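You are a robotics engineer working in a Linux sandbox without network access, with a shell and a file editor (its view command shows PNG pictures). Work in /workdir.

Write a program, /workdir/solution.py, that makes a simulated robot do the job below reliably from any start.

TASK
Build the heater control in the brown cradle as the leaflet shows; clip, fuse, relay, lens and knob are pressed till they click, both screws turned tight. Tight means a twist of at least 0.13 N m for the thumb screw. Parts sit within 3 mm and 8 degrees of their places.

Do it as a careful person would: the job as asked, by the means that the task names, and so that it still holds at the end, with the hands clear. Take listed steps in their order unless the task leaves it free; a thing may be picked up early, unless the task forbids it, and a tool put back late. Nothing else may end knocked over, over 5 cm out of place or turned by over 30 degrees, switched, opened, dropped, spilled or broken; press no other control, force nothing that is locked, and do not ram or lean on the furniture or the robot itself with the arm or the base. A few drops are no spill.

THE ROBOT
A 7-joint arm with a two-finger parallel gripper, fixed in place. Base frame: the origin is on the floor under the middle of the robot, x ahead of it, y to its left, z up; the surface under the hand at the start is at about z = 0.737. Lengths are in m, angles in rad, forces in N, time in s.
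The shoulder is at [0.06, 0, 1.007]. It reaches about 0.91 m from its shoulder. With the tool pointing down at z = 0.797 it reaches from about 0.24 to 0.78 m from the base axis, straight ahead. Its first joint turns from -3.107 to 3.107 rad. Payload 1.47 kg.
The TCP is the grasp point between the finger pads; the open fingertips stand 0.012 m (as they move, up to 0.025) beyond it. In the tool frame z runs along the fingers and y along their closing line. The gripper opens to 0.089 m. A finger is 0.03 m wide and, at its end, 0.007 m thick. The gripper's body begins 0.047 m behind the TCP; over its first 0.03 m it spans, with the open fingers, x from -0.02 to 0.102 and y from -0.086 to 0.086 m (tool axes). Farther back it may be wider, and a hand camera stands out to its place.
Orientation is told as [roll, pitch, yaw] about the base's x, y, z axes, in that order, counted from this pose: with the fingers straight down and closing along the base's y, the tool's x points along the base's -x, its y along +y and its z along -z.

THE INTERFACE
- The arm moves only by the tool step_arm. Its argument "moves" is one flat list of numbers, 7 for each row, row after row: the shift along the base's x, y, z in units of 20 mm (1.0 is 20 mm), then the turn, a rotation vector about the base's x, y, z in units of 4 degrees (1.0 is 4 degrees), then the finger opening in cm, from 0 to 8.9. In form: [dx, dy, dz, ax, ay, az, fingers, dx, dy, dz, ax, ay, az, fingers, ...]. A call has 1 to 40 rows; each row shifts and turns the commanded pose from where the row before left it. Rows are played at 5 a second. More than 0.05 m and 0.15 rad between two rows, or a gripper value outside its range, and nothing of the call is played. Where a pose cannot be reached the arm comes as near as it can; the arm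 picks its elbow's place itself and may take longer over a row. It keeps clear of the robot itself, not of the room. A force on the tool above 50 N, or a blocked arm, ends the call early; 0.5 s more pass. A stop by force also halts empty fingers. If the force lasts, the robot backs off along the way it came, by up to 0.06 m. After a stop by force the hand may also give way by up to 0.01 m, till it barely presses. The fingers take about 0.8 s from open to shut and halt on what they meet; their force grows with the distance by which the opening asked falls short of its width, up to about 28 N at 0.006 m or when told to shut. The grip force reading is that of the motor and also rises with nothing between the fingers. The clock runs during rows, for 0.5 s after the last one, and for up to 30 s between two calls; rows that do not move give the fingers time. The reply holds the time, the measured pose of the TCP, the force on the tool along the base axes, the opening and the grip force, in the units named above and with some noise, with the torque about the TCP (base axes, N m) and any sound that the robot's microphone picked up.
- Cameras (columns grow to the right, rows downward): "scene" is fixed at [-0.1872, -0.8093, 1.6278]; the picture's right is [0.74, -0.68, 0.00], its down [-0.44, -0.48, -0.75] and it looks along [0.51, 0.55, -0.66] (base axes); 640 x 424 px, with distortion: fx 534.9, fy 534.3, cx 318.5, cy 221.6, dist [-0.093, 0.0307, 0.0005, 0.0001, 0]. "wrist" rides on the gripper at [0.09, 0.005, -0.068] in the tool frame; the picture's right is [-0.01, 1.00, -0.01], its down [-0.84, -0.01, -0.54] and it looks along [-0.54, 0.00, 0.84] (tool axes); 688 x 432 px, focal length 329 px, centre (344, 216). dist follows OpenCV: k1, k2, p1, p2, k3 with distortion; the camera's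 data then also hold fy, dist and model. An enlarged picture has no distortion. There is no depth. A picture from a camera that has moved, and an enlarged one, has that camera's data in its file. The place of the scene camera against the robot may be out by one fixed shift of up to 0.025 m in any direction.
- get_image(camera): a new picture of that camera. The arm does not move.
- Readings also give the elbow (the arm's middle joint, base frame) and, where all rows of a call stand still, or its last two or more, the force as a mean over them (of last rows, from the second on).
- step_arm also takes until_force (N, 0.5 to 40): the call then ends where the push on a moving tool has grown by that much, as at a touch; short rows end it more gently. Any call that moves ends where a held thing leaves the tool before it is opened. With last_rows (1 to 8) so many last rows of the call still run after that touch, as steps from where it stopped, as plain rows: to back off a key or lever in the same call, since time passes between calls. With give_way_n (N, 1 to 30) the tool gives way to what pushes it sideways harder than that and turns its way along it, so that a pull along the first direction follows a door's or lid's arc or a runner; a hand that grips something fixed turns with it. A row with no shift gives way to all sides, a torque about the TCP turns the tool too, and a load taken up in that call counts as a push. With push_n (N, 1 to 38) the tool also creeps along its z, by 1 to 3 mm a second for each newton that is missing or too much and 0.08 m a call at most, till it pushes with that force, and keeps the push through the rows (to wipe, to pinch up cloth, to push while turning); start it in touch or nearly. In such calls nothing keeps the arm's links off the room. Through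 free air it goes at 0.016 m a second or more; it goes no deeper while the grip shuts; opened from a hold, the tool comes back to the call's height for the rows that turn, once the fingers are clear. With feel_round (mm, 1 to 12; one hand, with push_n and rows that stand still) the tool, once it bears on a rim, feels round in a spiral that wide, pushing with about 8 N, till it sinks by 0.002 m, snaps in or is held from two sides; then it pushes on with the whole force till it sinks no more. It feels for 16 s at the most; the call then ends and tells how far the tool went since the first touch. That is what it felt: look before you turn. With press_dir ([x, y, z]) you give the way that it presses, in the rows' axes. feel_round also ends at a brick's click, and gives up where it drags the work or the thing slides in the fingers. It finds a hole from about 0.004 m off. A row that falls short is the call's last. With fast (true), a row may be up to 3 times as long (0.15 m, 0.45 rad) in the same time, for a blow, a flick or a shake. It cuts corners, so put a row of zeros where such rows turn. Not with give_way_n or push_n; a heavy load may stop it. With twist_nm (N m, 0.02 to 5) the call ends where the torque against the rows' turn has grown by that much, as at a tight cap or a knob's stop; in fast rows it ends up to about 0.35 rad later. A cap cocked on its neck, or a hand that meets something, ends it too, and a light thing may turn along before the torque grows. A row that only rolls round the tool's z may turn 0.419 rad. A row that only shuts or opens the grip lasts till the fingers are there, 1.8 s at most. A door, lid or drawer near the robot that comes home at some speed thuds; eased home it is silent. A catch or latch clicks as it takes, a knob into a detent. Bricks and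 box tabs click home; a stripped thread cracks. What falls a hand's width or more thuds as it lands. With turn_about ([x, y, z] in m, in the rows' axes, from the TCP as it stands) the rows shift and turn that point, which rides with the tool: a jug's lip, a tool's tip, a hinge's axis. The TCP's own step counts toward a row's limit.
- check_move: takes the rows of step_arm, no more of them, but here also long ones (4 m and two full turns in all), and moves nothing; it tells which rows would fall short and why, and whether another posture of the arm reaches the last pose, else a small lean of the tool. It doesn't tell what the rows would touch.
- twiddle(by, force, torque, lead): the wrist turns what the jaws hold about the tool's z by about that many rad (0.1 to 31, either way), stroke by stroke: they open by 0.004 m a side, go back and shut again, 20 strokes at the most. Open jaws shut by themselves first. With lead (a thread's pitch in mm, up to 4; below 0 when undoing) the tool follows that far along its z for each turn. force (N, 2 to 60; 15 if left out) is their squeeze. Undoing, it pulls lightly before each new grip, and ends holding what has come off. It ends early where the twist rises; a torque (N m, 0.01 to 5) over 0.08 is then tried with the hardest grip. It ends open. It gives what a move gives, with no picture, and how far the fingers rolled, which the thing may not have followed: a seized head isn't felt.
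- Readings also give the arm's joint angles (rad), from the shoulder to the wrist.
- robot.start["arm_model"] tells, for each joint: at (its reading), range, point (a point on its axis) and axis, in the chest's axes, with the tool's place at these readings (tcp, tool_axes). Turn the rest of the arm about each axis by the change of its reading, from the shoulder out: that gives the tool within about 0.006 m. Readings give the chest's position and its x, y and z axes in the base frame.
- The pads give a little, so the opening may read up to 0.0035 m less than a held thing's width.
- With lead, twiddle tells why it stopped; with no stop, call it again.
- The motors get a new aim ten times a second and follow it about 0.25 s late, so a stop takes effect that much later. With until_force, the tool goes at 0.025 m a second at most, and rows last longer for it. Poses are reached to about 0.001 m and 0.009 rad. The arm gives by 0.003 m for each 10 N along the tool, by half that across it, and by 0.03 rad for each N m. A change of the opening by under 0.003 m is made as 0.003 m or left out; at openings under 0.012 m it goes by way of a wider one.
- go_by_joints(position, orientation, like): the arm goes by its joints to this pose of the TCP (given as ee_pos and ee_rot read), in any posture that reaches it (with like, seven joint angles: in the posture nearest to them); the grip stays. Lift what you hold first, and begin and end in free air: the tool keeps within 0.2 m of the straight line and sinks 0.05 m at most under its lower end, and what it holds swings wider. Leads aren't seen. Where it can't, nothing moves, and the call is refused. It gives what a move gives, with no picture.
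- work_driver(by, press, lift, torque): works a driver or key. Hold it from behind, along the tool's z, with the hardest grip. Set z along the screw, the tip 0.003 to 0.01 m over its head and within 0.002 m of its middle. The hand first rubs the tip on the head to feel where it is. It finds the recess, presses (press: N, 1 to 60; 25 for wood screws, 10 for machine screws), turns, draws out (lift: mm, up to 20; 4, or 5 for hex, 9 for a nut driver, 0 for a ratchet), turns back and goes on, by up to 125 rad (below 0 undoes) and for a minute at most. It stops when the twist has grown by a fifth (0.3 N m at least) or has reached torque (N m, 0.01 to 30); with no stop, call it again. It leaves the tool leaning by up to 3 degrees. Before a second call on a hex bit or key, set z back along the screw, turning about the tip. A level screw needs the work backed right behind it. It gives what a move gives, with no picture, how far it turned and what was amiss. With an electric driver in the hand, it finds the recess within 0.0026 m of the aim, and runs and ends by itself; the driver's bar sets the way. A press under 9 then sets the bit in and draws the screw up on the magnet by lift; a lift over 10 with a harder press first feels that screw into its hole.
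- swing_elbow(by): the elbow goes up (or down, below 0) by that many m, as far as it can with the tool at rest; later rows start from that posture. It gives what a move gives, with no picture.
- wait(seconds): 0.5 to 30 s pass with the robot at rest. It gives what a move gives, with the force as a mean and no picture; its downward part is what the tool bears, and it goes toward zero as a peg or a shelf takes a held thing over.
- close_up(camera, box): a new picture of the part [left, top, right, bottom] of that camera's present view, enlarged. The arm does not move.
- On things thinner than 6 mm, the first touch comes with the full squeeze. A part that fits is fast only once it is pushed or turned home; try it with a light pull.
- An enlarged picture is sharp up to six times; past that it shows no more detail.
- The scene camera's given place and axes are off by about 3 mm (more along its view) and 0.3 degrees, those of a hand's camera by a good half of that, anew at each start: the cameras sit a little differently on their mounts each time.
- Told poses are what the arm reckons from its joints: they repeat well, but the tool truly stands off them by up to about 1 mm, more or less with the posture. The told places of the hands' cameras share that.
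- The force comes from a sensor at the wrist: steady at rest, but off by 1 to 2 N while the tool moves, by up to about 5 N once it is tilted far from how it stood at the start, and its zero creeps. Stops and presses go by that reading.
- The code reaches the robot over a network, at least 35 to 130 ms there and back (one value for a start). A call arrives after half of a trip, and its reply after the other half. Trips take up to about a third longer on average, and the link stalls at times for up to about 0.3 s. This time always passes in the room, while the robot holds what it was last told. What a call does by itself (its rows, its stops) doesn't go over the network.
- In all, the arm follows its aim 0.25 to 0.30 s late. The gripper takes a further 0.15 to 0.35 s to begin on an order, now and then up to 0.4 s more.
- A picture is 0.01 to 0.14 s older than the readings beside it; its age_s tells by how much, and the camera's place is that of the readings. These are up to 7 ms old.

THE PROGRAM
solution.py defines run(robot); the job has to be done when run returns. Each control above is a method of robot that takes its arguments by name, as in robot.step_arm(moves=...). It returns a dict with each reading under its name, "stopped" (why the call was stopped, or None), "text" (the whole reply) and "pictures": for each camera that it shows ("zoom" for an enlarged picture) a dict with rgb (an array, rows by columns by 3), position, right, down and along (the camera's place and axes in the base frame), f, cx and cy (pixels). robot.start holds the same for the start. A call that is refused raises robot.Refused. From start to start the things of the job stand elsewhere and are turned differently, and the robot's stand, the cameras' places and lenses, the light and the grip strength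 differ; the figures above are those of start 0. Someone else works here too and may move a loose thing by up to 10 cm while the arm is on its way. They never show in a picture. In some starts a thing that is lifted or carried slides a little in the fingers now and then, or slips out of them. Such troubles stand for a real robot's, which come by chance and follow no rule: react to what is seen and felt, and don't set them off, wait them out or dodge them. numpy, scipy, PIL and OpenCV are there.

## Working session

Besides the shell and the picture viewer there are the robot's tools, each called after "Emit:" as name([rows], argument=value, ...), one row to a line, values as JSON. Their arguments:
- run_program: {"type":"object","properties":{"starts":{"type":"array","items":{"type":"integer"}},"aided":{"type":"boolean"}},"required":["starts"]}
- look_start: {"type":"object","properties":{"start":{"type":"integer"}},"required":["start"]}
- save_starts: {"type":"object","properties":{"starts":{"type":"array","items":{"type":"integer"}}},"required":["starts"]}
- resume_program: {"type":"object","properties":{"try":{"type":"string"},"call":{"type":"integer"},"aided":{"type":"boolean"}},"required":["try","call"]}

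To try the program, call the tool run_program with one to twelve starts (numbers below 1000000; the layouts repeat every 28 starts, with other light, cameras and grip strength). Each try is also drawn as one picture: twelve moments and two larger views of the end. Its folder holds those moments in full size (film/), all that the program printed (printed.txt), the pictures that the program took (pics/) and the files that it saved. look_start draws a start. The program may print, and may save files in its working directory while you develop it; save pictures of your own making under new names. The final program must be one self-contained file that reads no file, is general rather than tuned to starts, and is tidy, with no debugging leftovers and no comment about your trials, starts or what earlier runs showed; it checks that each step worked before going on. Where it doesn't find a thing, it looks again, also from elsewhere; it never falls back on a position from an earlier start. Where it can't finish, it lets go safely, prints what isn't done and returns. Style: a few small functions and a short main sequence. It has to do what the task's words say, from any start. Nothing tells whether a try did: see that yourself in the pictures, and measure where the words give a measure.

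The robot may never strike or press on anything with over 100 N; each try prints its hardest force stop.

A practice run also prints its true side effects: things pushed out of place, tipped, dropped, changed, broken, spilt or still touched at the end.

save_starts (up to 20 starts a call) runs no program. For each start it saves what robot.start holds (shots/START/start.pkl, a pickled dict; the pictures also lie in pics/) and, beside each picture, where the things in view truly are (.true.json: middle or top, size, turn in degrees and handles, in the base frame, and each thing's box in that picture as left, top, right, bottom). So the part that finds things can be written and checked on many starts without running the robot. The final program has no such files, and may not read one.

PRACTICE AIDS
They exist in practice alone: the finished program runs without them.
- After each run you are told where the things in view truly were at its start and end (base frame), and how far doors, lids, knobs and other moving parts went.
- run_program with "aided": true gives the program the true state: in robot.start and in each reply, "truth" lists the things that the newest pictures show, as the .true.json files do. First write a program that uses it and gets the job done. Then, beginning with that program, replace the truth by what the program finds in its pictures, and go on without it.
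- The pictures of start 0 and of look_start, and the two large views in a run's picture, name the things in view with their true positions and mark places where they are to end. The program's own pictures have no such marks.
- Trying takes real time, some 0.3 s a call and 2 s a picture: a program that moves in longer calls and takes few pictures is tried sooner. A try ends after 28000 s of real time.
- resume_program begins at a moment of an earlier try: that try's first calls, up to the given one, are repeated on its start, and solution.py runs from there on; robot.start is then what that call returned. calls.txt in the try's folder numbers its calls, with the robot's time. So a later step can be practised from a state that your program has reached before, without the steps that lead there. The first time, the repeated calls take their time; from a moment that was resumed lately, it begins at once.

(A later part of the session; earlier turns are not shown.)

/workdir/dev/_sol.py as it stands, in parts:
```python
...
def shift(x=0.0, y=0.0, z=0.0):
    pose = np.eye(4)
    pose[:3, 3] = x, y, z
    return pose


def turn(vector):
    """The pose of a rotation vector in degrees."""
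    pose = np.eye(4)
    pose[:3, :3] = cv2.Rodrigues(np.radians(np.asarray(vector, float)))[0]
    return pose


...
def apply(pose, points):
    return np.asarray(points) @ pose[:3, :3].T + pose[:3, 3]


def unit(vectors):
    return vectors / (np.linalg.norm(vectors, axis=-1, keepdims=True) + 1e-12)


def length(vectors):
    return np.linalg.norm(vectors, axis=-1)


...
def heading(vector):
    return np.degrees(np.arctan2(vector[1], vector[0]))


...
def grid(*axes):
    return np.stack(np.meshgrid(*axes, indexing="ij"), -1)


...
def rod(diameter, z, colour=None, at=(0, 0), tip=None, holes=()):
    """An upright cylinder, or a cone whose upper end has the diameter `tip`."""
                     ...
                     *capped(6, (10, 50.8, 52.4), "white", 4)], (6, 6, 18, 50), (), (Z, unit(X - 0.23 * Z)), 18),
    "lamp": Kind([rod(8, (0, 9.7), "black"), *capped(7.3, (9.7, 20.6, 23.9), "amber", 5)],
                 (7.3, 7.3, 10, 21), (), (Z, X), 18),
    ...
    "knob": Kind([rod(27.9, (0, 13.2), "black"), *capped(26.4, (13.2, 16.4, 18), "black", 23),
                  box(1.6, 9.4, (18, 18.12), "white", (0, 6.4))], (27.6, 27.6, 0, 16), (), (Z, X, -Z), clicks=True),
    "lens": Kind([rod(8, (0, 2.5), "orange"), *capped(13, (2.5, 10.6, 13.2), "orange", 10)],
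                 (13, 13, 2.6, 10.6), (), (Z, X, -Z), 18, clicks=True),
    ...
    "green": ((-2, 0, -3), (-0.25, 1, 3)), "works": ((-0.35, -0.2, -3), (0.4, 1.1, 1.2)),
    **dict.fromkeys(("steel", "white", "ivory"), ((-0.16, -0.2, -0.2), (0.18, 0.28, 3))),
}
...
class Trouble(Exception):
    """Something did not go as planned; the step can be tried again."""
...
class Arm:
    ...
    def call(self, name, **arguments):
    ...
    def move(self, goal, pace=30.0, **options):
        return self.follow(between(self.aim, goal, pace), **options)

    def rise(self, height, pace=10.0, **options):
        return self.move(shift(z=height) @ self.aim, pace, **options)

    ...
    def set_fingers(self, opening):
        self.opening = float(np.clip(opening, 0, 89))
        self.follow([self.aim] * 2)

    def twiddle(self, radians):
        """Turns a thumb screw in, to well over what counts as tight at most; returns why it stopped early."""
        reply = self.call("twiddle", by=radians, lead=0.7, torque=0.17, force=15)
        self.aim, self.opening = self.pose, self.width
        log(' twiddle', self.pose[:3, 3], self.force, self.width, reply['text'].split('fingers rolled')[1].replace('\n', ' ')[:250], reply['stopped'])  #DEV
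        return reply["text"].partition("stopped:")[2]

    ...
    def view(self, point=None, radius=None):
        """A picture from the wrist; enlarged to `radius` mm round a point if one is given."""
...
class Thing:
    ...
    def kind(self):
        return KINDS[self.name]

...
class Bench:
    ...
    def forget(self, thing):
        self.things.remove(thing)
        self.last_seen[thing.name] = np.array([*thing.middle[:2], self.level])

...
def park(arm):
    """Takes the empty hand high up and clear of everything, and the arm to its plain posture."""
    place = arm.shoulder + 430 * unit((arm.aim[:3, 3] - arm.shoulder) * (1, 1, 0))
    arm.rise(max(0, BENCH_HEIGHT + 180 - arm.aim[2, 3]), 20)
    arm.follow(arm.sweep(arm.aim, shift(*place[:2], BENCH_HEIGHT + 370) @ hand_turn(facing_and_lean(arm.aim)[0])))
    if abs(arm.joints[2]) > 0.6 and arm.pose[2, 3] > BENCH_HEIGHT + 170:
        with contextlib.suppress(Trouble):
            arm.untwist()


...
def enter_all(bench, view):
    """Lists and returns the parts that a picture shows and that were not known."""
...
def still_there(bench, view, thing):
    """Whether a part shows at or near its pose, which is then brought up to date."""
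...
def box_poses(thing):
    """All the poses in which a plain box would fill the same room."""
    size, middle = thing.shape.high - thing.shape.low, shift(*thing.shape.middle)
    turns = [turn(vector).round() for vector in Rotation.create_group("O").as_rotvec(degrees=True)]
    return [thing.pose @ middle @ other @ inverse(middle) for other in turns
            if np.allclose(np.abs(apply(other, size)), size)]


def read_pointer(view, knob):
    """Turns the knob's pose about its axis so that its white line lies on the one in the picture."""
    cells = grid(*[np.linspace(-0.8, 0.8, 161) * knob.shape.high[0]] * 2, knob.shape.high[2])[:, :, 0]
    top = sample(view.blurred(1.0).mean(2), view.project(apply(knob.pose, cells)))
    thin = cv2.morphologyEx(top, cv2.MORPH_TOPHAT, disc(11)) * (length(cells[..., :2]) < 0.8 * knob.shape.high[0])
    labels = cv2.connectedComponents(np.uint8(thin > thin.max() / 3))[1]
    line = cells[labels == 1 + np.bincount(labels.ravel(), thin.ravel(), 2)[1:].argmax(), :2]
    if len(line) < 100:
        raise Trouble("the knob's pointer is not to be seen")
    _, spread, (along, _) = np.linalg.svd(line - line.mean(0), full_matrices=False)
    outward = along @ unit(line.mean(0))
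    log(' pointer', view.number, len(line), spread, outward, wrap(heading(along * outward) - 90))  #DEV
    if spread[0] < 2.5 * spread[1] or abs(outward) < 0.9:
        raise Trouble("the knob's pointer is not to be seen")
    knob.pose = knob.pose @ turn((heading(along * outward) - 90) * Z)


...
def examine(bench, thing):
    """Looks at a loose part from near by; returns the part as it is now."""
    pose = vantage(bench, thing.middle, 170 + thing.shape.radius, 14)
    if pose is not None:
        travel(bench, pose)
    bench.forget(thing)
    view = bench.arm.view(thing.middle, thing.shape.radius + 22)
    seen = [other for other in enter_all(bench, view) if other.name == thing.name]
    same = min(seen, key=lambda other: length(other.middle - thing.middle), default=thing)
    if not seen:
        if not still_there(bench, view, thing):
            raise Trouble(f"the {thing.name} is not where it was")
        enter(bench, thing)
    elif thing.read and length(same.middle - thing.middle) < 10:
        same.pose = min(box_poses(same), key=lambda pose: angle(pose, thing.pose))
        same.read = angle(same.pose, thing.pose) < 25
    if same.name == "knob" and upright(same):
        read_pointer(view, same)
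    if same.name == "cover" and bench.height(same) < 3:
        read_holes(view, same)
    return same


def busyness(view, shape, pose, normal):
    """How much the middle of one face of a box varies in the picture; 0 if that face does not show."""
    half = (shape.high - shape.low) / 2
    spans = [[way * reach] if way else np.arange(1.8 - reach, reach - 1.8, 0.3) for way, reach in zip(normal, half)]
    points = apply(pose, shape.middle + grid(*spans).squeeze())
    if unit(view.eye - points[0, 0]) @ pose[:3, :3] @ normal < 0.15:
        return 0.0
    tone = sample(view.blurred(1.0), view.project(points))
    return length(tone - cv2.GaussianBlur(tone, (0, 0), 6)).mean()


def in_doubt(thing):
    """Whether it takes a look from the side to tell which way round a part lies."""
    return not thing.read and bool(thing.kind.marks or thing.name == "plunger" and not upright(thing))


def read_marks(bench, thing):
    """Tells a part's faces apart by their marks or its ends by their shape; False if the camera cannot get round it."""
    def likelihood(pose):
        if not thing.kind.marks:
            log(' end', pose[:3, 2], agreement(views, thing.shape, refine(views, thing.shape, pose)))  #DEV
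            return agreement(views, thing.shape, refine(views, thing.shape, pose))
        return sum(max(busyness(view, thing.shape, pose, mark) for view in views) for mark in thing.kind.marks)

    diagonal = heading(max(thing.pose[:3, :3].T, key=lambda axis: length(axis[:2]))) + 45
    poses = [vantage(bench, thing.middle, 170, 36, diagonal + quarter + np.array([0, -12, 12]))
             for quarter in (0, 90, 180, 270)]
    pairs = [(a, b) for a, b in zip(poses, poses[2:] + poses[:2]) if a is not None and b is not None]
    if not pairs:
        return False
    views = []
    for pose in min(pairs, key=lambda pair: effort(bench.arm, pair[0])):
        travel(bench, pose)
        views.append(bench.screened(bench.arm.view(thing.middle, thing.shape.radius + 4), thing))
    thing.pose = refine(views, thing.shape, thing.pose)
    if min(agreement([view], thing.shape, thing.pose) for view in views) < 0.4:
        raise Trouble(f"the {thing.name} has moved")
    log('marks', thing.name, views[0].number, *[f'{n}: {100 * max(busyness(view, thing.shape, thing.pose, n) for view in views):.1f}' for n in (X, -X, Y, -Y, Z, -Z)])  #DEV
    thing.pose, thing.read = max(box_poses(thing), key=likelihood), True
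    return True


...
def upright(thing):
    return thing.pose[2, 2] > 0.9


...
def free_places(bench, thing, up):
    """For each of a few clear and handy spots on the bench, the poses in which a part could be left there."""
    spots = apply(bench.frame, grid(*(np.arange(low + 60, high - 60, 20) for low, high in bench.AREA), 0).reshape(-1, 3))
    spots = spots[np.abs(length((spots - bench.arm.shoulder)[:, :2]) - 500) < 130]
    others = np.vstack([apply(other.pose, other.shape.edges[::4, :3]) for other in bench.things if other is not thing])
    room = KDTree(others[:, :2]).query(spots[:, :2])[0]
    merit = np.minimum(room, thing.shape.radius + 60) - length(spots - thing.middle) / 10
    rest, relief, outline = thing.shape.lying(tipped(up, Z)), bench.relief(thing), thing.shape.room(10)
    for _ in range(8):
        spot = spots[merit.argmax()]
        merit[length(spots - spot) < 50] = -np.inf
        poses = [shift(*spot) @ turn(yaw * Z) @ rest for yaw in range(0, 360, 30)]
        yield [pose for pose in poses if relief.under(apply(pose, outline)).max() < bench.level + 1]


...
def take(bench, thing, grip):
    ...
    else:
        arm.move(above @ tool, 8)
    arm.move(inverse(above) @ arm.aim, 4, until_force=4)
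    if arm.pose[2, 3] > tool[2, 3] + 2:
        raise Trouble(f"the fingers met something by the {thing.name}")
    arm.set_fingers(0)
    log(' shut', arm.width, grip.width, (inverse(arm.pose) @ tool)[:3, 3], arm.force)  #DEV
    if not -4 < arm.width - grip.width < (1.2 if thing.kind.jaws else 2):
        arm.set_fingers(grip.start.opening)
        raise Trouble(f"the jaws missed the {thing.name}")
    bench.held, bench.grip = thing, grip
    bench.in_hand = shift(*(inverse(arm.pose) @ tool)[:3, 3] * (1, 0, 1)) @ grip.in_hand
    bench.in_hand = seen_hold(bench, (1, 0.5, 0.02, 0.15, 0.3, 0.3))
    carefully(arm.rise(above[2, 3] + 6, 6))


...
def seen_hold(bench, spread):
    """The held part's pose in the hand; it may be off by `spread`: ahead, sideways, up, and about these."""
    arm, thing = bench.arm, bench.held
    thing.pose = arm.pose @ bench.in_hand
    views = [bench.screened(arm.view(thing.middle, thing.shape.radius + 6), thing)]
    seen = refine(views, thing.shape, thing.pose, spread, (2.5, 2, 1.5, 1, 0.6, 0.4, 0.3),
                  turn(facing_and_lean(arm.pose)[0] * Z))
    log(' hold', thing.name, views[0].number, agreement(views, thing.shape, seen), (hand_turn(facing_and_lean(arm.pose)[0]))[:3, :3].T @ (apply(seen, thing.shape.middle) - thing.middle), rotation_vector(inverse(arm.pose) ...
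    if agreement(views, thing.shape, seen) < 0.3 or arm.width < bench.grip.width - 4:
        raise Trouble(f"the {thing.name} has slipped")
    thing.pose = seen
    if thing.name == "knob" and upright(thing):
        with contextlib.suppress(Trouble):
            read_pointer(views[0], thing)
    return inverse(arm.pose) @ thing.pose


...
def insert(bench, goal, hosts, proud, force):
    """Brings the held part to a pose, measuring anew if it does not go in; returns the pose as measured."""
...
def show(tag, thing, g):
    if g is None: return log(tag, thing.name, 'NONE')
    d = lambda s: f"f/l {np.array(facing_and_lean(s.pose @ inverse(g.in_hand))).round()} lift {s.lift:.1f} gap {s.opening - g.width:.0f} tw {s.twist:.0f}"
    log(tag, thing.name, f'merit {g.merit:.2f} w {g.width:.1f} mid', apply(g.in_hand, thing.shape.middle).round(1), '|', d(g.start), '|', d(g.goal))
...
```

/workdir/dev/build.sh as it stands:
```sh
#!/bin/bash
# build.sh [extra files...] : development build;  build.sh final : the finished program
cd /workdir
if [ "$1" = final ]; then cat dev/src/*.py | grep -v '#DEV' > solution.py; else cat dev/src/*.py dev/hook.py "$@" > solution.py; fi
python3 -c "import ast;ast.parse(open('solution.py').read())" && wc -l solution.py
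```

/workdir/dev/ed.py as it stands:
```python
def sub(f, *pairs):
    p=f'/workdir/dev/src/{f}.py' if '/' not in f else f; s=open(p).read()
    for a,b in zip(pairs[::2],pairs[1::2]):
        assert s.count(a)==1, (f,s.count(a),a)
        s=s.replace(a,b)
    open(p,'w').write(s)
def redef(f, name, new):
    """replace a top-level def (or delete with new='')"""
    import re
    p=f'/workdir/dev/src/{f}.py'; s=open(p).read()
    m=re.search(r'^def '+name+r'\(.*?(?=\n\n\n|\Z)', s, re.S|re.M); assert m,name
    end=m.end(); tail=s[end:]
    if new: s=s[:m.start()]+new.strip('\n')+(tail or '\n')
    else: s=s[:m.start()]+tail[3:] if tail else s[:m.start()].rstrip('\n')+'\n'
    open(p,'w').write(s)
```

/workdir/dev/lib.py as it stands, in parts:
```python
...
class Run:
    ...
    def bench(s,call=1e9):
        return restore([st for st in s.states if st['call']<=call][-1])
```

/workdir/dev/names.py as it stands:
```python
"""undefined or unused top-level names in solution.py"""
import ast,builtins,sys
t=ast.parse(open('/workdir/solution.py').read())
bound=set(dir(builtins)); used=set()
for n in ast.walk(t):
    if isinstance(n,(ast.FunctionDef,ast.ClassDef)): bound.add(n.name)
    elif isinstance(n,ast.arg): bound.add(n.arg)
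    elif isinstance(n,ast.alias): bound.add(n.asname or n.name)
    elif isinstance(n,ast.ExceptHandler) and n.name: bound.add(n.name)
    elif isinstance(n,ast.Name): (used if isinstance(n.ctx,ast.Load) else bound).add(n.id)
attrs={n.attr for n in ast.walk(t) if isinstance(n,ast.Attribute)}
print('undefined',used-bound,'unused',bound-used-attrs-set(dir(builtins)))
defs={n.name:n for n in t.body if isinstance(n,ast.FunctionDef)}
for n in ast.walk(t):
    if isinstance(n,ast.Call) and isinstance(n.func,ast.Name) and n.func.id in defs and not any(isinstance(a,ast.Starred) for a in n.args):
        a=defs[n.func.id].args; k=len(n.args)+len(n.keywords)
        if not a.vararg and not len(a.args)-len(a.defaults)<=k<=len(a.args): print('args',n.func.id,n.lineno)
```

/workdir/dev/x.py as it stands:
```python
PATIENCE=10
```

```bash
cd /workdir/dev; grep -hE " marks cut-out" /workdir/runs/03[1-9]*/log.txt /workdir/runs/04*/log.txt | sed -E 's/\[[-0-9\. ]+\]://g; s/^\[[^]]*\] marks cut-out [0-9]+//' | tr '\n' '|'; cat > /tmp/e1.py <<'EOF'
import sys; sys.path.insert(0,'/workdir/dev')
from ed import *
sub('d_arm','''        reply = self.call("twiddle", by=radians, lead=0.7, torque=0.17, force=15)
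        self.aim, self.opening = self.pose, self.width
''','''        before, reply = self.aim, self.call("twiddle", by=radians, lead=0.7, torque=0.17, force=15)
        self.aim, self.opening = self.pose, self.width
        self.move(shift(*(self.aim - before)[:3, 3]) @ before)
''')
sub('b_kit','rod(8, (0, 9.7), "black")','rod(8, (0, 9.7), "gloss")',
'''    **dict.fromkeys(''','''    "gloss": ((-0.4, -0.2, -3), (0.5, 0.4, -0.05)),
    **dict.fromkeys(''',
'''(), (Z, X, -Z), clicks=True),
    "lens"''','''(), (Z, X, -Z), 1, (Z,), True),
    "lens"''')
sub('h_grip','''    spots = apply(bench.frame, grid(*(np.arange(low + 60, high - 60, 20) for low, high in bench.AREA), 0).reshape(-1, 3))
''','''    border = max(60, thing.shape.radius + 15)
    spots = grid(*(np.arange(low + border, high - border, 20) for low, high in bench.AREA), 0)
    spots = apply(bench.frame, spots.reshape(-1, 3))
''')
sub('i_handle','''        arm.set_fingers(grip.start.opening)
        raise Trouble(f"the jaws missed''','''        arm.set_fingers(grip.start.opening)
        arm.rise(above[2, 3] + 6, 6)
        bench.forget(thing)
        raise Trouble(f"the jaws missed''',
'''        with contextlib.suppress(Trouble):
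            read_pointer(views[0], thing)
''','''        read_pointer(views[0], thing)
''')
sub('g_search','''    """Turns the knob's pose about its axis so that its white line lies on the one in the picture."""''',
'''    """Turns the knob's pose so that its white line lies on the one in the picture; False if there is none."""''',
'''    if len(line) < 100:
        raise Trouble("the knob's pointer is not to be seen")
''','''    if len(line) < 100:
        return False
''','''        raise Trouble("the knob's pointer is not to be seen")
    knob.pose = knob.pose @ turn((heading(along * outward) - 90) * Z)
''','''        return False
    knob.pose = knob.pose @ turn((heading(along * outward) - 90) * Z)
    return True
''',
'''    seen = [other for other in enter_all(bench, view) if other.name == thing.name]
''','''    entered = enter_all(bench, view)
    seen = [other for other in entered if other.name == thing.name]
''','''        if not still_there(bench, view, thing):
            raise Trouble(f"the {thing.name} is not where''','''        mistaken = thing.shape.radius < 50 and any(length(other.middle - thing.middle) < 6 for other in entered)
        if mistaken or not still_there(bench, view, thing):
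            raise Trouble(f"the {thing.name} is not where''',
'''    if same.name == "knob" and upright(same):
        read_pointer(view, same)
''','''    if same.name == "knob" and upright(same) and not read_pointer(view, same):
        same.pose = min(box_poses(same), key=lambda pose: pose[2, 2])
''',
'''def busyness(view, shape, pose, normal):
    """How much the middle of one face of a box varies in the picture; 0 if that face does not show."""
    half = (shape.high - shape.low) / 2
    spans = [[way * reach] if way else np.arange(1.8 - reach, reach - 1.8, 0.3) for way, reach in zip(normal, half)]
    points = apply(pose, shape.middle + grid(*spans).squeeze())
    if unit(view.eye - points[0, 0]) @ pose[:3, :3] @ normal < 0.15:
        return 0.0
''','''def busyness(view, thing, pose, normal):
    """How much the middle of a face varies in the picture. The face on which the part lies
    counts as between plain and marked."""
    half, inset = (thing.shape.high - thing.shape.low) / 2, 1.8 if thing.kind.jaws else 6
    spans = [[way * reach] if way else np.arange(inset - reach, reach - inset, 0.3) for way, reach in zip(normal, half)]
    points = apply(pose, thing.shape.middle + grid(*spans).squeeze())
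    if unit(view.eye - points[0, 0]) @ pose[:3, :3] @ normal < 0.15:
        return 0.055 * (pose[2, :3] @ normal < -0.9)
''','busyness(view, thing.shape, pose, mark)','busyness(view, thing, pose, mark)','busyness(view, thing.shape, thing.pose, n)','busyness(view, thing, thing.pose, n)',
'''    return not thing.read and bool(thing.kind.marks or thing.name == "plunger" and not upright(thing))
''','''    plain = thing.kind.marks or thing.name == "plunger"
    return plain and not thing.read and (thing.kind.jaws or abs(thing.pose[2, 2]) < 0.9)
''')
EOF
python3 /tmp/e1.py
```

```text
  20.9  2.2  13.2  1.1  6.8  0.0|  18.6  2.6  28.3  1.3  11.8  0.0|  17.5  3.1  25.8  1.8  5.8  0.0|  18.6  3.8  30.8  1.4  10.2  0.0|  25.8  1.9  13.5  2.3  3.4  0.0|  24.8  2.2  18.3  3.0  6.6  0.0|  2.6  25.1  2.1  23.1  8.7  0.0|  31.5  1.2  10.6  2.6  2.3  0.0|  14.7  1.7  9.6  1.6  10.8  0.0|  2.5  27.1  1.0  16.3  4.1  0.0|  1.3  23.9  0.8  23.4  6.1  0.0|  17.1  3.0  25.4  2.0  5.8  0.0|  21.2  3.2  23.8  1.8  4.5  0.0|  19.7  1.0  20.8  1.3  2.3  0.0|  1.3  26.6  2.0  27.2  10.2  0.0|  1.8  24.9  1.1  14.1  6.3  0.0|  1.2  30.3  2.8  11.5  2.2  0.0|  39.3  0.0  1.7  18.2  1.6  1.4|  3.0  17.2  1.7  25.8  5.8  0.0|  17.9  3.1  24.0  1.8  5.4  0.0|  2.8  24.8  2.5  20.3  1.9  0.0|  0.0  37.7  19.2  1.8  2.2  2.7|  2.1  28.4  1.1  16.7  4.0  0.0|  0.0  6.2  15.5  1.3  1.4  3.8|  1.9  24.7  1.1  12.8  6.4  0.0|  23.5  1.2  17.2  2.9  5.8  0.0|  2.6  19.6  0.9  36.6  8.3  0.0|  1.1  24.5  2.6  14.2  2.2  0.0|  1.2  24.0  1.2  26.0  5.9  0.0|  23.5  1.8  18.6  2.0  4.5  0.0|  2.0  22.8  2.3  15.3  3.4  0.0|
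```

```bash
cd /workdir/dev; ./build.sh dev/x.py; python3 names.py
```

```text
2201 solution.py
undefined set() unused {'_', 'os', '__init__', 'pose_key', 'sys', 'run'}
```

Emit:
run_program(starts=[19,20,21,22,23,24,25,26])

```text
start 19: the program ran to its end; ended at 584 s after 289 calls; force stops 0; side effects: none; picture: runs/043_start19/film.png
truly, at the start (base frame, m): grey chassis middle [0.564, 0.072, 0.765], turned -75.0 degrees; ceramic terminal block middle [0.33, 0.167, 0.753], turned -51.0 degrees; brass terminal middle [0.308, -0.387, 0.757], turned 67.0 degrees; brass terminal middle [0.362, -0.27, 0.757], turned -120.0 degrees; brass terminal middle [0.357, -0.166, 0.757], turned -30.0 degrees; bimetal cut-out middle [0.358, 0.115, 0.755], turned -125.0 degrees; yellow capacitor middle [0.439, 0.178, 0.756], turned 36.0 degrees; cord grommet middle [0.361, -0.071, 0.755], turned 103.0 degrees; cord grommet middle [0.326, 0.074, 0.755], turned 73.0 degrees; neon lamp middle [0.475, -0.196, 0.765], turned 74.0 degrees; white cam spindle middle [0.663, 0.226, 0.773], turned 180.0 degrees; green reset plunger middle [0.384, -0.382, 0.776], turned -94.0 degrees; cream cover middle [0.483, -0.416, 0.76], turned -72.0 degrees; copper saddle clip middle [0.268, -0.306, 0.752], turned 49.0 degrees; red fuse carrier middle [0.357, 0.342, 0.751], turned -70.0 degrees; blue relay middle [0.411, 0.278, 0.755], turned -15.0 degrees
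truly, at the end (base frame, m): grey chassis middle [0.46, -0.129, 0.774], turned -94.0 degrees; ceramic terminal block middle [0.33, 0.167, 0.753], turned -51.0 degrees; brass terminal middle [0.308, -0.387, 0.757], turned 67.0 degrees; brass terminal middle [0.362, -0.27, 0.757], turned -120.0 degrees; brass terminal middle [0.357, -0.166, 0.757], turned -30.0 degrees; bimetal cut-out middle [0.358, 0.115, 0.755], turned -125.0 degrees; yellow capacitor middle [0.439, 0.178, 0.756], turned 36.0 degrees; cord grommet middle [0.361, -0.071, 0.755], turned 103.0 degrees; cord grommet middle [0.326, 0.074, 0.755], turned 73.0 degrees; neon lamp middle [0.588, -0.193, 0.759], turned 76.0 degrees; white cam spindle middle [0.663, 0.226, 0.773], turned 180.0 degrees; green reset plunger middle [0.384, -0.382, 0.776], turned -94.0 degrees; cream cover middle [0.483, -0.416, 0.76], turned -72.0 degrees; copper saddle clip middle [0.268, -0.306, 0.752], turned 49.0 degrees; blue relay middle [0.411, 0.278, 0.755], turned -15.0 degrees; thumb screw middle [0.426, -0.272, 0.755], turned 106.0 degrees
chassis: the chassis has moved
chassis: the chassis is not where it was
chassis: the chassis does not go home
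chassis: the chassis is not where it was
<run_path>.Failure: no chassis is to be seen

start 20: the program ran to its end; ended at 985 s after 642 calls; force stops 0; side effects: the hand isn't clear of hc reset; picture: runs/043_start20/film.png
truly, at the start (base frame, m): grey chassis middle [0.203, 0.661, 0.75], turned -37.0 degrees; ceramic terminal block middle [0.043, 0.553, 0.739], turned 49.0 degrees; brass terminal middle [0.516, 0.369, 0.742], turned -60.0 degrees; brass terminal middle [0.425, 0.082, 0.742], turned 2.0 degrees; brass terminal middle [0.536, 0.253, 0.742], turned 76.0 degrees; bimetal cut-out middle [0.405, 0.504, 0.741], turned -138.0 degrees; yellow capacitor middle [0.12, 0.532, 0.741], turned 117.0 degrees; cord grommet middle [-0.027, 0.603, 0.741], turned -4.0 degrees; cord grommet middle [0.193, 0.31, 0.741], turned -41.0 degrees; neon lamp middle [0.544, -0.016, 0.744], turned 39.0 degrees; white cam spindle middle [0.079, 0.586, 0.758], turned 89.0 degrees; green reset plunger middle [0.501, 0.159, 0.76], turned -46.0 degrees; cream cover middle [0.693, 0.264, 0.745], turned -98.0 degrees; copper saddle clip middle [0.378, 0.554, 0.738], turned 113.0 degrees; red fuse carrier middle [0.324, 0.294, 0.737], turned -145.0 degrees; blue relay middle [0.325, 0.657, 0.741], turned 46.0 degrees
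truly, at the end (base frame, m): grey chassis middle [0.37, 0.377, 0.756], turned -46.0 degrees; ceramic terminal block middle [0.335, 0.414, 0.748], turned -46.0 degrees; cord grommet middle [0.309, 0.441, 0.751], turned 135.0 degrees; white cam spindle middle [0.401, 0.345, 0.767], turned 44.0 degrees; green reset plunger middle [0.311, 0.417, 0.762], turned -7.0 degrees; cream cover middle [0.37, 0.378, 0.764], turned -46.0 degrees; thumb screw middle [0.334, 0.439, 0.782], turned 109.0 degrees; thumb screw middle [0.473, 0.07, 0.741], turned 160.0 degrees; dial knob middle [0.246, 0.46, 0.741], turned 66.0 degrees; heater control leaflet middle [0.547, 0.637, 0.87], turned -49.0 degrees
clip: the jaws missed the clip
fuse: the fuse has moved
screw: the arm stopped on its way (out of reach)
screw: the arm stopped on its way (out of reach)
screw: the arm stopped on its way (out of reach)
screw: the arm stopped on its way (out of reach)
screw: the arm stopped on its way (out of reach)
screw: the arm stopped on its way (out of reach)
screw: the arm stopped on its way (out of reach)
screw: the arm stopped on its way (out of reach)
<run_path>.Trouble: the arm stopped on its way (out of reach)

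start 21: the program ran to its end; ended at 771 s after 473 calls; force stops 0; side effects: the hand isn't clear of hc fuse; picture: runs/043_start21/film.png
truly, at the start (base frame, m): grey chassis middle [0.547, 0.237, 0.758], turned -37.0 degrees; ceramic terminal block middle [0.245, 0.617, 0.746], turned 27.0 degrees; brass terminal middle [0.647, 0.322, 0.75], turned 25.0 degrees; brass terminal middle [0.57, 0.384, 0.75], turned 26.0 degrees; brass terminal middle [0.267, 0.459, 0.756], turned 124.0 degrees; bimetal cut-out middle [0.084, 0.556, 0.748], turned 31.0 degrees; yellow capacitor middle [0.195, 0.285, 0.749], turned 160.0 degrees; cord grommet middle [0.14, 0.349, 0.748], turned -155.0 degrees; cord grommet middle [0.071, 0.443, 0.748], turned 26.0 degrees; neon lamp middle [0.255, 0.516, 0.764], turned -176.0 degrees; white cam spindle middle [0.027, 0.779, 0.766], turned 66.0 degrees; green reset plunger middle [0.44, 0.235, 0.769], turned -40.0 degrees; cream cover middle [0.23, 0.794, 0.753], turned 44.0 degrees; copper saddle clip middle [-0.065, 0.699, 0.745], turned -48.0 degrees; red fuse carrier middle [0.225, 0.355, 0.744], turned 77.0 degrees; blue relay middle [0.163, 0.573, 0.748], turned 46.0 degrees
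truly, at the end (base frame, m): grey chassis middle [0.288, 0.436, 0.764], turned -40.0 degrees; ceramic terminal block middle [0.246, 0.471, 0.756], turned -40.0 degrees; brass terminal middle [0.237, 0.46, 0.766], turned 140.0 degrees; brass terminal middle [0.246, 0.472, 0.766], turned -40.0 degrees; brass terminal middle [0.256, 0.483, 0.766], turned 140.0 degrees; bimetal cut-out middle [0.283, 0.44, 0.759], turned -40.0 degrees; yellow capacitor middle [0.313, 0.437, 0.759], turned 140.0 degrees; neon lamp middle [0.363, 0.521, 0.752], turned 163.0 degrees; white cam spindle middle [0.027, 0.779, 0.766], turned 66.0 degrees; cream cover middle [0.23, 0.794, 0.753], turned 44.0 degrees; copper saddle clip middle [0.283, 0.44, 0.762], turned 141.0 degrees; red fuse carrier middle [0.083, 0.597, 0.75], turned -180.0 degrees; blue relay middle [0.295, 0.417, 0.762], turned -40.0 degrees; thumb screw middle [0.52, 0.069, 0.748], turned 173.0 degrees; thumb screw middle [0.288, 0.344, 0.748], turned -60.0 degrees; heater control leaflet middle [0.452, 0.642, 0.867], turned -34.0 degrees
fuse: the arm stopped on its way (stopped in row 1: the arm was blocked (arm near the robot's body); the commanded pose is now the measured one)
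fuse: the arm stopped on its way (stopped in row 1: the arm was blocked (arm near the robot's body); the commanded pose is now the measured one)
fuse: the arm stopped on its way (stopped in row 1: the arm was blocked (arm near the robot's body); the commanded pose is now the measured one)
fuse: the arm stopped on its way (stopped in row 1: the arm was blocked (arm near the robot's body); the commanded pose is now the measured one)
fuse: the arm stopped on its way (stopped in row 1: the arm was blocked (arm near the robot's body); the commanded pose is now the measured one)
fuse: the arm stopped on its way (stopped in row 1: the arm was blocked (arm near the robot's body); the commanded pose is now the measured one)
fuse: the arm stopped on its way (stopped in row 1: the arm was blocked (arm near the robot's body); the commanded pose is now the measured one)
fuse: the arm stopped on its way (stopped in row 1: the arm was blocked (arm near the robot's body); the commanded pose is now the measured one)
fuse: the arm stopped on its way (stopped in row 1: the arm was blocked (arm near the robot's body); the commanded pose is now the measured one)
fuse: the arm stopped on its way (stopped in row 1: the arm was blocked (arm near the robot's body); the commanded pose is now the measured one)
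<run_path>.Trouble: the arm stopped on its way (stopped in row 1: the arm was blocked (arm near the robot's body); the commanded pose is now the measured one)

start 22: the program ran to its end; ended at 984 s after 637 calls; force stops 0; side effects: the hand isn't clear of hc screw0; picture: runs/043_start22/film.png
truly, at the start (base frame, m): grey chassis middle [0.101, 0.615, 0.761], turned 123.0 degrees; ceramic terminal block middle [0.332, 0.577, 0.749], turned 44.0 degrees; brass terminal middle [0.501, -0.013, 0.753], turned 49.0 degrees; brass terminal middle [0.545, 0.174, 0.753], turned 165.0 degrees; brass terminal middle [0.252, 0.256, 0.753], turned -81.0 degrees; bimetal cut-out middle [0.281, 0.402, 0.752], turned 134.0 degrees; yellow capacitor middle [0.458, 0.378, 0.752], turned 161.0 degrees; cord grommet middle [0.127, 0.719, 0.752], turned -16.0 degrees; cord grommet middle [0.483, 0.464, 0.752], turned -140.0 degrees; neon lamp middle [0.199, 0.268, 0.755], turned -96.0 degrees; white cam spindle middle [0.229, 0.741, 0.768], turned -63.0 degrees; green reset plunger middle [0.492, 0.141, 0.771], turned -51.0 degrees; cream cover middle [0.646, 0.124, 0.756], turned 58.0 degrees; copper saddle clip middle [0.011, 0.607, 0.749], turned 108.0 degrees; red fuse carrier middle [0.22, 0.438, 0.748], turned -128.0 degrees; blue relay middle [0.257, 0.565, 0.752], turned -66.0 degrees
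truly, at the end (base frame, m): grey chassis middle [0.381, 0.37, 0.766], turned -51.0 degrees; ceramic terminal block middle [0.349, 0.408, 0.759], turned -51.0 degrees; cord grommet middle [0.327, 0.437, 0.761], turned 129.0 degrees; white cam spindle middle [0.408, 0.336, 0.777], turned 30.0 degrees; green reset plunger middle [0.327, 0.413, 0.772], turned 29.0 degrees; cream cover middle [0.381, 0.37, 0.774], turned -51.0 degrees; thumb screw middle [0.351, 0.433, 0.792], turned 113.0 degrees; thumb screw middle [0.588, 0.313, 0.752], turned -177.0 degrees; amber lens middle [0.529, 0.227, 0.75], turned 107.0 degrees; dial knob middle [0.405, 0.694, 0.752], turned -30.0 degrees; heater control leaflet middle [0.624, 0.528, 0.872], turned -54.0 degrees
terminal: the arm stopped on its way (stopped in row 20: the held thing left the tool; the commanded pose is now the measured one)
screw: the arm stopped on its way (out of reach)
screw: the arm stopped on its way (out of reach)
screw: the arm stopped on its way (out of reach)
screw: the arm stopped on its way (out of reach)
screw: the arm stopped on its way (out of reach)
screw: the arm stopped on its way (out of reach)
screw: the arm stopped on its way (out of reach)
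screw: the arm stopped on its way (out of reach)
screw: the arm stopped on its way (out of reach)
<run_path>.Trouble: the arm stopped on its way (out of reach)

start 23: the program ran to its end; ended at 1563 s after 784 calls; force stops 0; side effects: none; picture: runs/043_start23/film.png
truly, at the start (base frame, m): grey chassis middle [0.256, 0.515, 0.76], turned 138.0 degrees; ceramic terminal block middle [0.335, 0.099, 0.748], turned 65.0 degrees; brass terminal middle [0.288, 0.184, 0.752], turned -170.0 degrees; brass terminal middle [0.555, 0.082, 0.752], turned 118.0 degrees; brass terminal middle [0.609, 0.229, 0.752], turned -48.0 degrees; bimetal cut-out middle [0.519, 0.381, 0.751], turned -160.0 degrees; yellow capacitor middle [0.076, 0.422, 0.751], turned 14.0 degrees; cord grommet middle [0.117, 0.381, 0.751], turned -123.0 degrees; cord grommet middle [0.183, 0.48, 0.751], turned 138.0 degrees; neon lamp middle [0.587, 0.219, 0.754], turned -170.0 degrees; white cam spindle middle [0.279, 0.38, 0.769], turned -21.0 degrees; green reset plunger middle [0.546, 0.035, 0.772], turned -48.0 degrees; cream cover middle [0.721, 0.082, 0.756], turned -174.0 degrees; copper saddle clip middle [0.215, 0.308, 0.748], turned 63.0 degrees; red fuse carrier middle [0.186, 0.398, 0.747], turned 118.0 degrees; blue relay middle [0.4, 0.51, 0.751], turned 29.0 degrees
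truly, at the end (base frame, m): grey chassis middle [0.424, 0.255, 0.767], turned -48.0 degrees; cord grommet middle [0.488, 0.184, 0.761], turned -48.0 degrees; green reset plunger middle [0.362, 0.3, 0.774], turned 13.0 degrees; cream cover middle [0.425, 0.255, 0.775], turned -48.0 degrees; thumb screw middle [0.46, 0.187, 0.791], turned -21.0 degrees; thumb screw middle [0.389, 0.323, 0.791], turned 179.0 degrees; amber lens middle [0.485, 0.21, 0.794], turned 60.0 degrees; dial knob middle [0.456, 0.219, 0.802], turned -48.0 degrees; heater control leaflet middle [0.629, 0.496, 0.874], turned -42.0 degrees
ALL DONE

start 24: the program ran to its end; ended at 1350 s after 817 calls; force stops 0; side effects: the hand isn't clear of hc term0; picture: runs/043_start24/film.png
truly, at the start (base frame, m): grey chassis middle [0.628, 0.206, 0.765], turned 79.0 degrees; ceramic terminal block middle [0.234, 0.648, 0.754], turned 62.0 degrees; brass terminal middle [0.631, 0.348, 0.758], turned 130.0 degrees; brass terminal middle [0.504, 0.402, 0.758], turned 38.0 degrees; brass terminal middle [0.692, 0.097, 0.758], turned -125.0 degrees; bimetal cut-out middle [0.463, 0.508, 0.756], turned 72.0 degrees; yellow capacitor middle [0.475, 0.409, 0.757], turned 96.0 degrees; cord grommet middle [0.19, 0.337, 0.756], turned -125.0 degrees; cord grommet middle [0.417, 0.248, 0.756], turned 108.0 degrees; neon lamp middle [0.553, -0.064, 0.76], turned -111.0 degrees; white cam spindle middle [0.329, 0.725, 0.773], turned 103.0 degrees; green reset plunger middle [0.555, 0.122, 0.776], turned -48.0 degrees; cream cover middle [0.142, 0.462, 0.761], turned -43.0 degrees; copper saddle clip middle [0.026, 0.607, 0.754], turned -158.0 degrees; red fuse carrier middle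 [0.425, 0.577, 0.753], turned 160.0 degrees; blue relay middle [0.276, 0.309, 0.756], turned -57.0 degrees
truly, at the end (base frame, m): grey chassis middle [0.431, 0.344, 0.771], turned -48.0 degrees; ceramic terminal block middle [0.397, 0.382, 0.764], turned -48.0 degrees; brass terminal middle [0.397, 0.382, 0.773], turned -138.0 degrees; brass terminal middle [0.407, 0.391, 0.773], turned 42.0 degrees; brass terminal middle [0.387, 0.373, 0.773], turned -48.0 degrees; bimetal cut-out middle [0.427, 0.348, 0.766], turned -48.0 degrees; yellow capacitor middle [0.454, 0.342, 0.766], turned 132.0 degrees; cord grommet middle [0.19, 0.337, 0.756], turned -125.0 degrees; cord grommet middle [0.417, 0.248, 0.756], turned 108.0 degrees; white cam spindle middle [0.329, 0.725, 0.773], turned 103.0 degrees; green reset plunger middle [0.555, 0.122, 0.776], turned -48.0 degrees; cream cover middle [0.142, 0.462, 0.761], turned -43.0 degrees; copper saddle clip middle [0.427, 0.349, 0.769], turned 132.0 degrees; red fuse carrier middle [0.413, 0.364, 0.767], turned -48.0 degrees; blue relay middle [0.436, 0.326, 0.769], turned -48.0 degrees; thumb screw middle [0.485, 0.045, 0.756], turned -68.0 degrees
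cut-out: the cut-out does not go home
clip: the clip is not where it was
fuse: the fuse does not go home
fuse: the fuse does not go home
fuse: the fuse does not go home
fuse: the fuse does not go home
fuse: the fuse does not go home
fuse: the fuse does not go home
fuse: the fuse does not go home
fuse: the fuse does not go home
<run_path>.Trouble: the fuse does not go home

start 25: the program ran to its end; ended at 1701 s after 891 calls; force stops 1, the hardest at 71 N; side effects: none; picture: runs/043_start25/film.png
truly, at the start (base frame, m): grey chassis middle [0.108, 0.73, 0.751], turned 99.0 degrees; ceramic terminal block middle [-0.15, 0.598, 0.739], turned 158.0 degrees; brass terminal middle [0.332, 0.193, 0.743], turned -33.0 degrees; brass terminal middle [0.562, 0.111, 0.743], turned -164.0 degrees; brass terminal middle [0.213, 0.334, 0.743], turned 24.0 degrees; bimetal cut-out middle [0.157, 0.49, 0.742], turned -125.0 degrees; yellow capacitor middle [0.011, 0.662, 0.742], turned 180.0 degrees; cord grommet middle [0.055, 0.456, 0.742], turned -109.0 degrees; cord grommet middle [0.232, 0.562, 0.742], turned -38.0 degrees; neon lamp middle [0.528, 0.08, 0.745], turned -23.0 degrees; white cam spindle middle [-0.1, 0.58, 0.759], turned -94.0 degrees; green reset plunger middle [0.477, 0.232, 0.762], turned -40.0 degrees; cream cover middle [0.611, 0.303, 0.746], turned 6.0 degrees; copper saddle clip middle [0.47, 0.511, 0.739], turned 4.0 degrees; red fuse carrier middle [-0.001, 0.562, 0.738], turned 122.0 degrees; blue relay middle [0.321, 0.546, 0.742], turned -63.0 degrees
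truly, at the end (base frame, m): grey chassis middle [0.322, 0.433, 0.757], turned -39.0 degrees; cord grommet middle [0.393, 0.374, 0.752], turned -39.0 degrees; green reset plunger middle [0.255, 0.467, 0.764], turned -14.0 degrees; cream cover middle [0.322, 0.433, 0.765], turned -40.0 degrees; thumb screw middle [0.277, 0.493, 0.781], turned -84.0 degrees; thumb screw middle [0.366, 0.373, 0.781], turned -130.0 degrees; amber lens middle [0.387, 0.399, 0.783], turned 45.0 degrees; dial knob middle [0.358, 0.404, 0.791], turned -40.0 degrees
cut-out: the cut-out has moved
cut-out: the cut-out is not where it was
relay: the arm stopped on its way (stopped in row 9: the held thing left the tool; the commanded pose is now the measured one)
fuse: the arm stopped on its way (stopped in row 14: the held thing left the tool; the commanded pose is now the measured one)
ALL DONE

start 26: the program ran to its end; ended at 1452 s after 795 calls; force stops 0; side effects: none; picture: runs/043_start26/film.png
truly, at the start (base frame, m): grey chassis middle [0.592, 0.469, 0.765], turned 138.0 degrees; ceramic terminal block middle [0.477, 0.561, 0.753], turned -179.0 degrees; brass terminal middle [0.636, 0.325, 0.757], turned 161.0 degrees; brass terminal middle [0.471, 0.313, 0.757], turned -87.0 degrees; brass terminal middle [0.451, 0.344, 0.757], turned 63.0 degrees; bimetal cut-out middle [0.313, 0.572, 0.756], turned -63.0 degrees; yellow capacitor middle [0.196, 0.484, 0.756], turned -136.0 degrees; cord grommet middle [0.175, 0.622, 0.756], turned -31.0 degrees; cord grommet middle [0.148, 0.472, 0.756], turned -81.0 degrees; neon lamp middle [0.765, 0.38, 0.759], turned -144.0 degrees; white cam spindle middle [0.291, 0.481, 0.773], turned 5.0 degrees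; green reset plunger middle [0.619, 0.229, 0.775], turned -39.0 degrees; cream cover middle [0.326, 0.751, 0.76], turned -88.0 degrees; copper saddle clip middle [0.408, 0.617, 0.753], turned -44.0 degrees; red fuse carrier middle [0.111, 0.541, 0.752], turned -19.0 degrees; blue relay middle [0.334, 0.335, 0.756], turned 77.0 degrees
truly, at the end (base frame, m): grey chassis middle [0.463, 0.428, 0.771], turned -39.0 degrees; cord grommet middle [0.532, 0.372, 0.766], turned -39.0 degrees; green reset plunger middle [0.398, 0.46, 0.777], turned 2.0 degrees; cream cover middle [0.462, 0.428, 0.779], turned -39.0 degrees; thumb screw middle [0.419, 0.486, 0.794], turned 119.0 degrees; thumb screw middle [0.506, 0.37, 0.794], turned 67.0 degrees; amber lens middle [0.526, 0.396, 0.796], turned -51.0 degrees; dial knob middle [0.498, 0.4, 0.804], turned -39.0 degrees
ALL DONE
```

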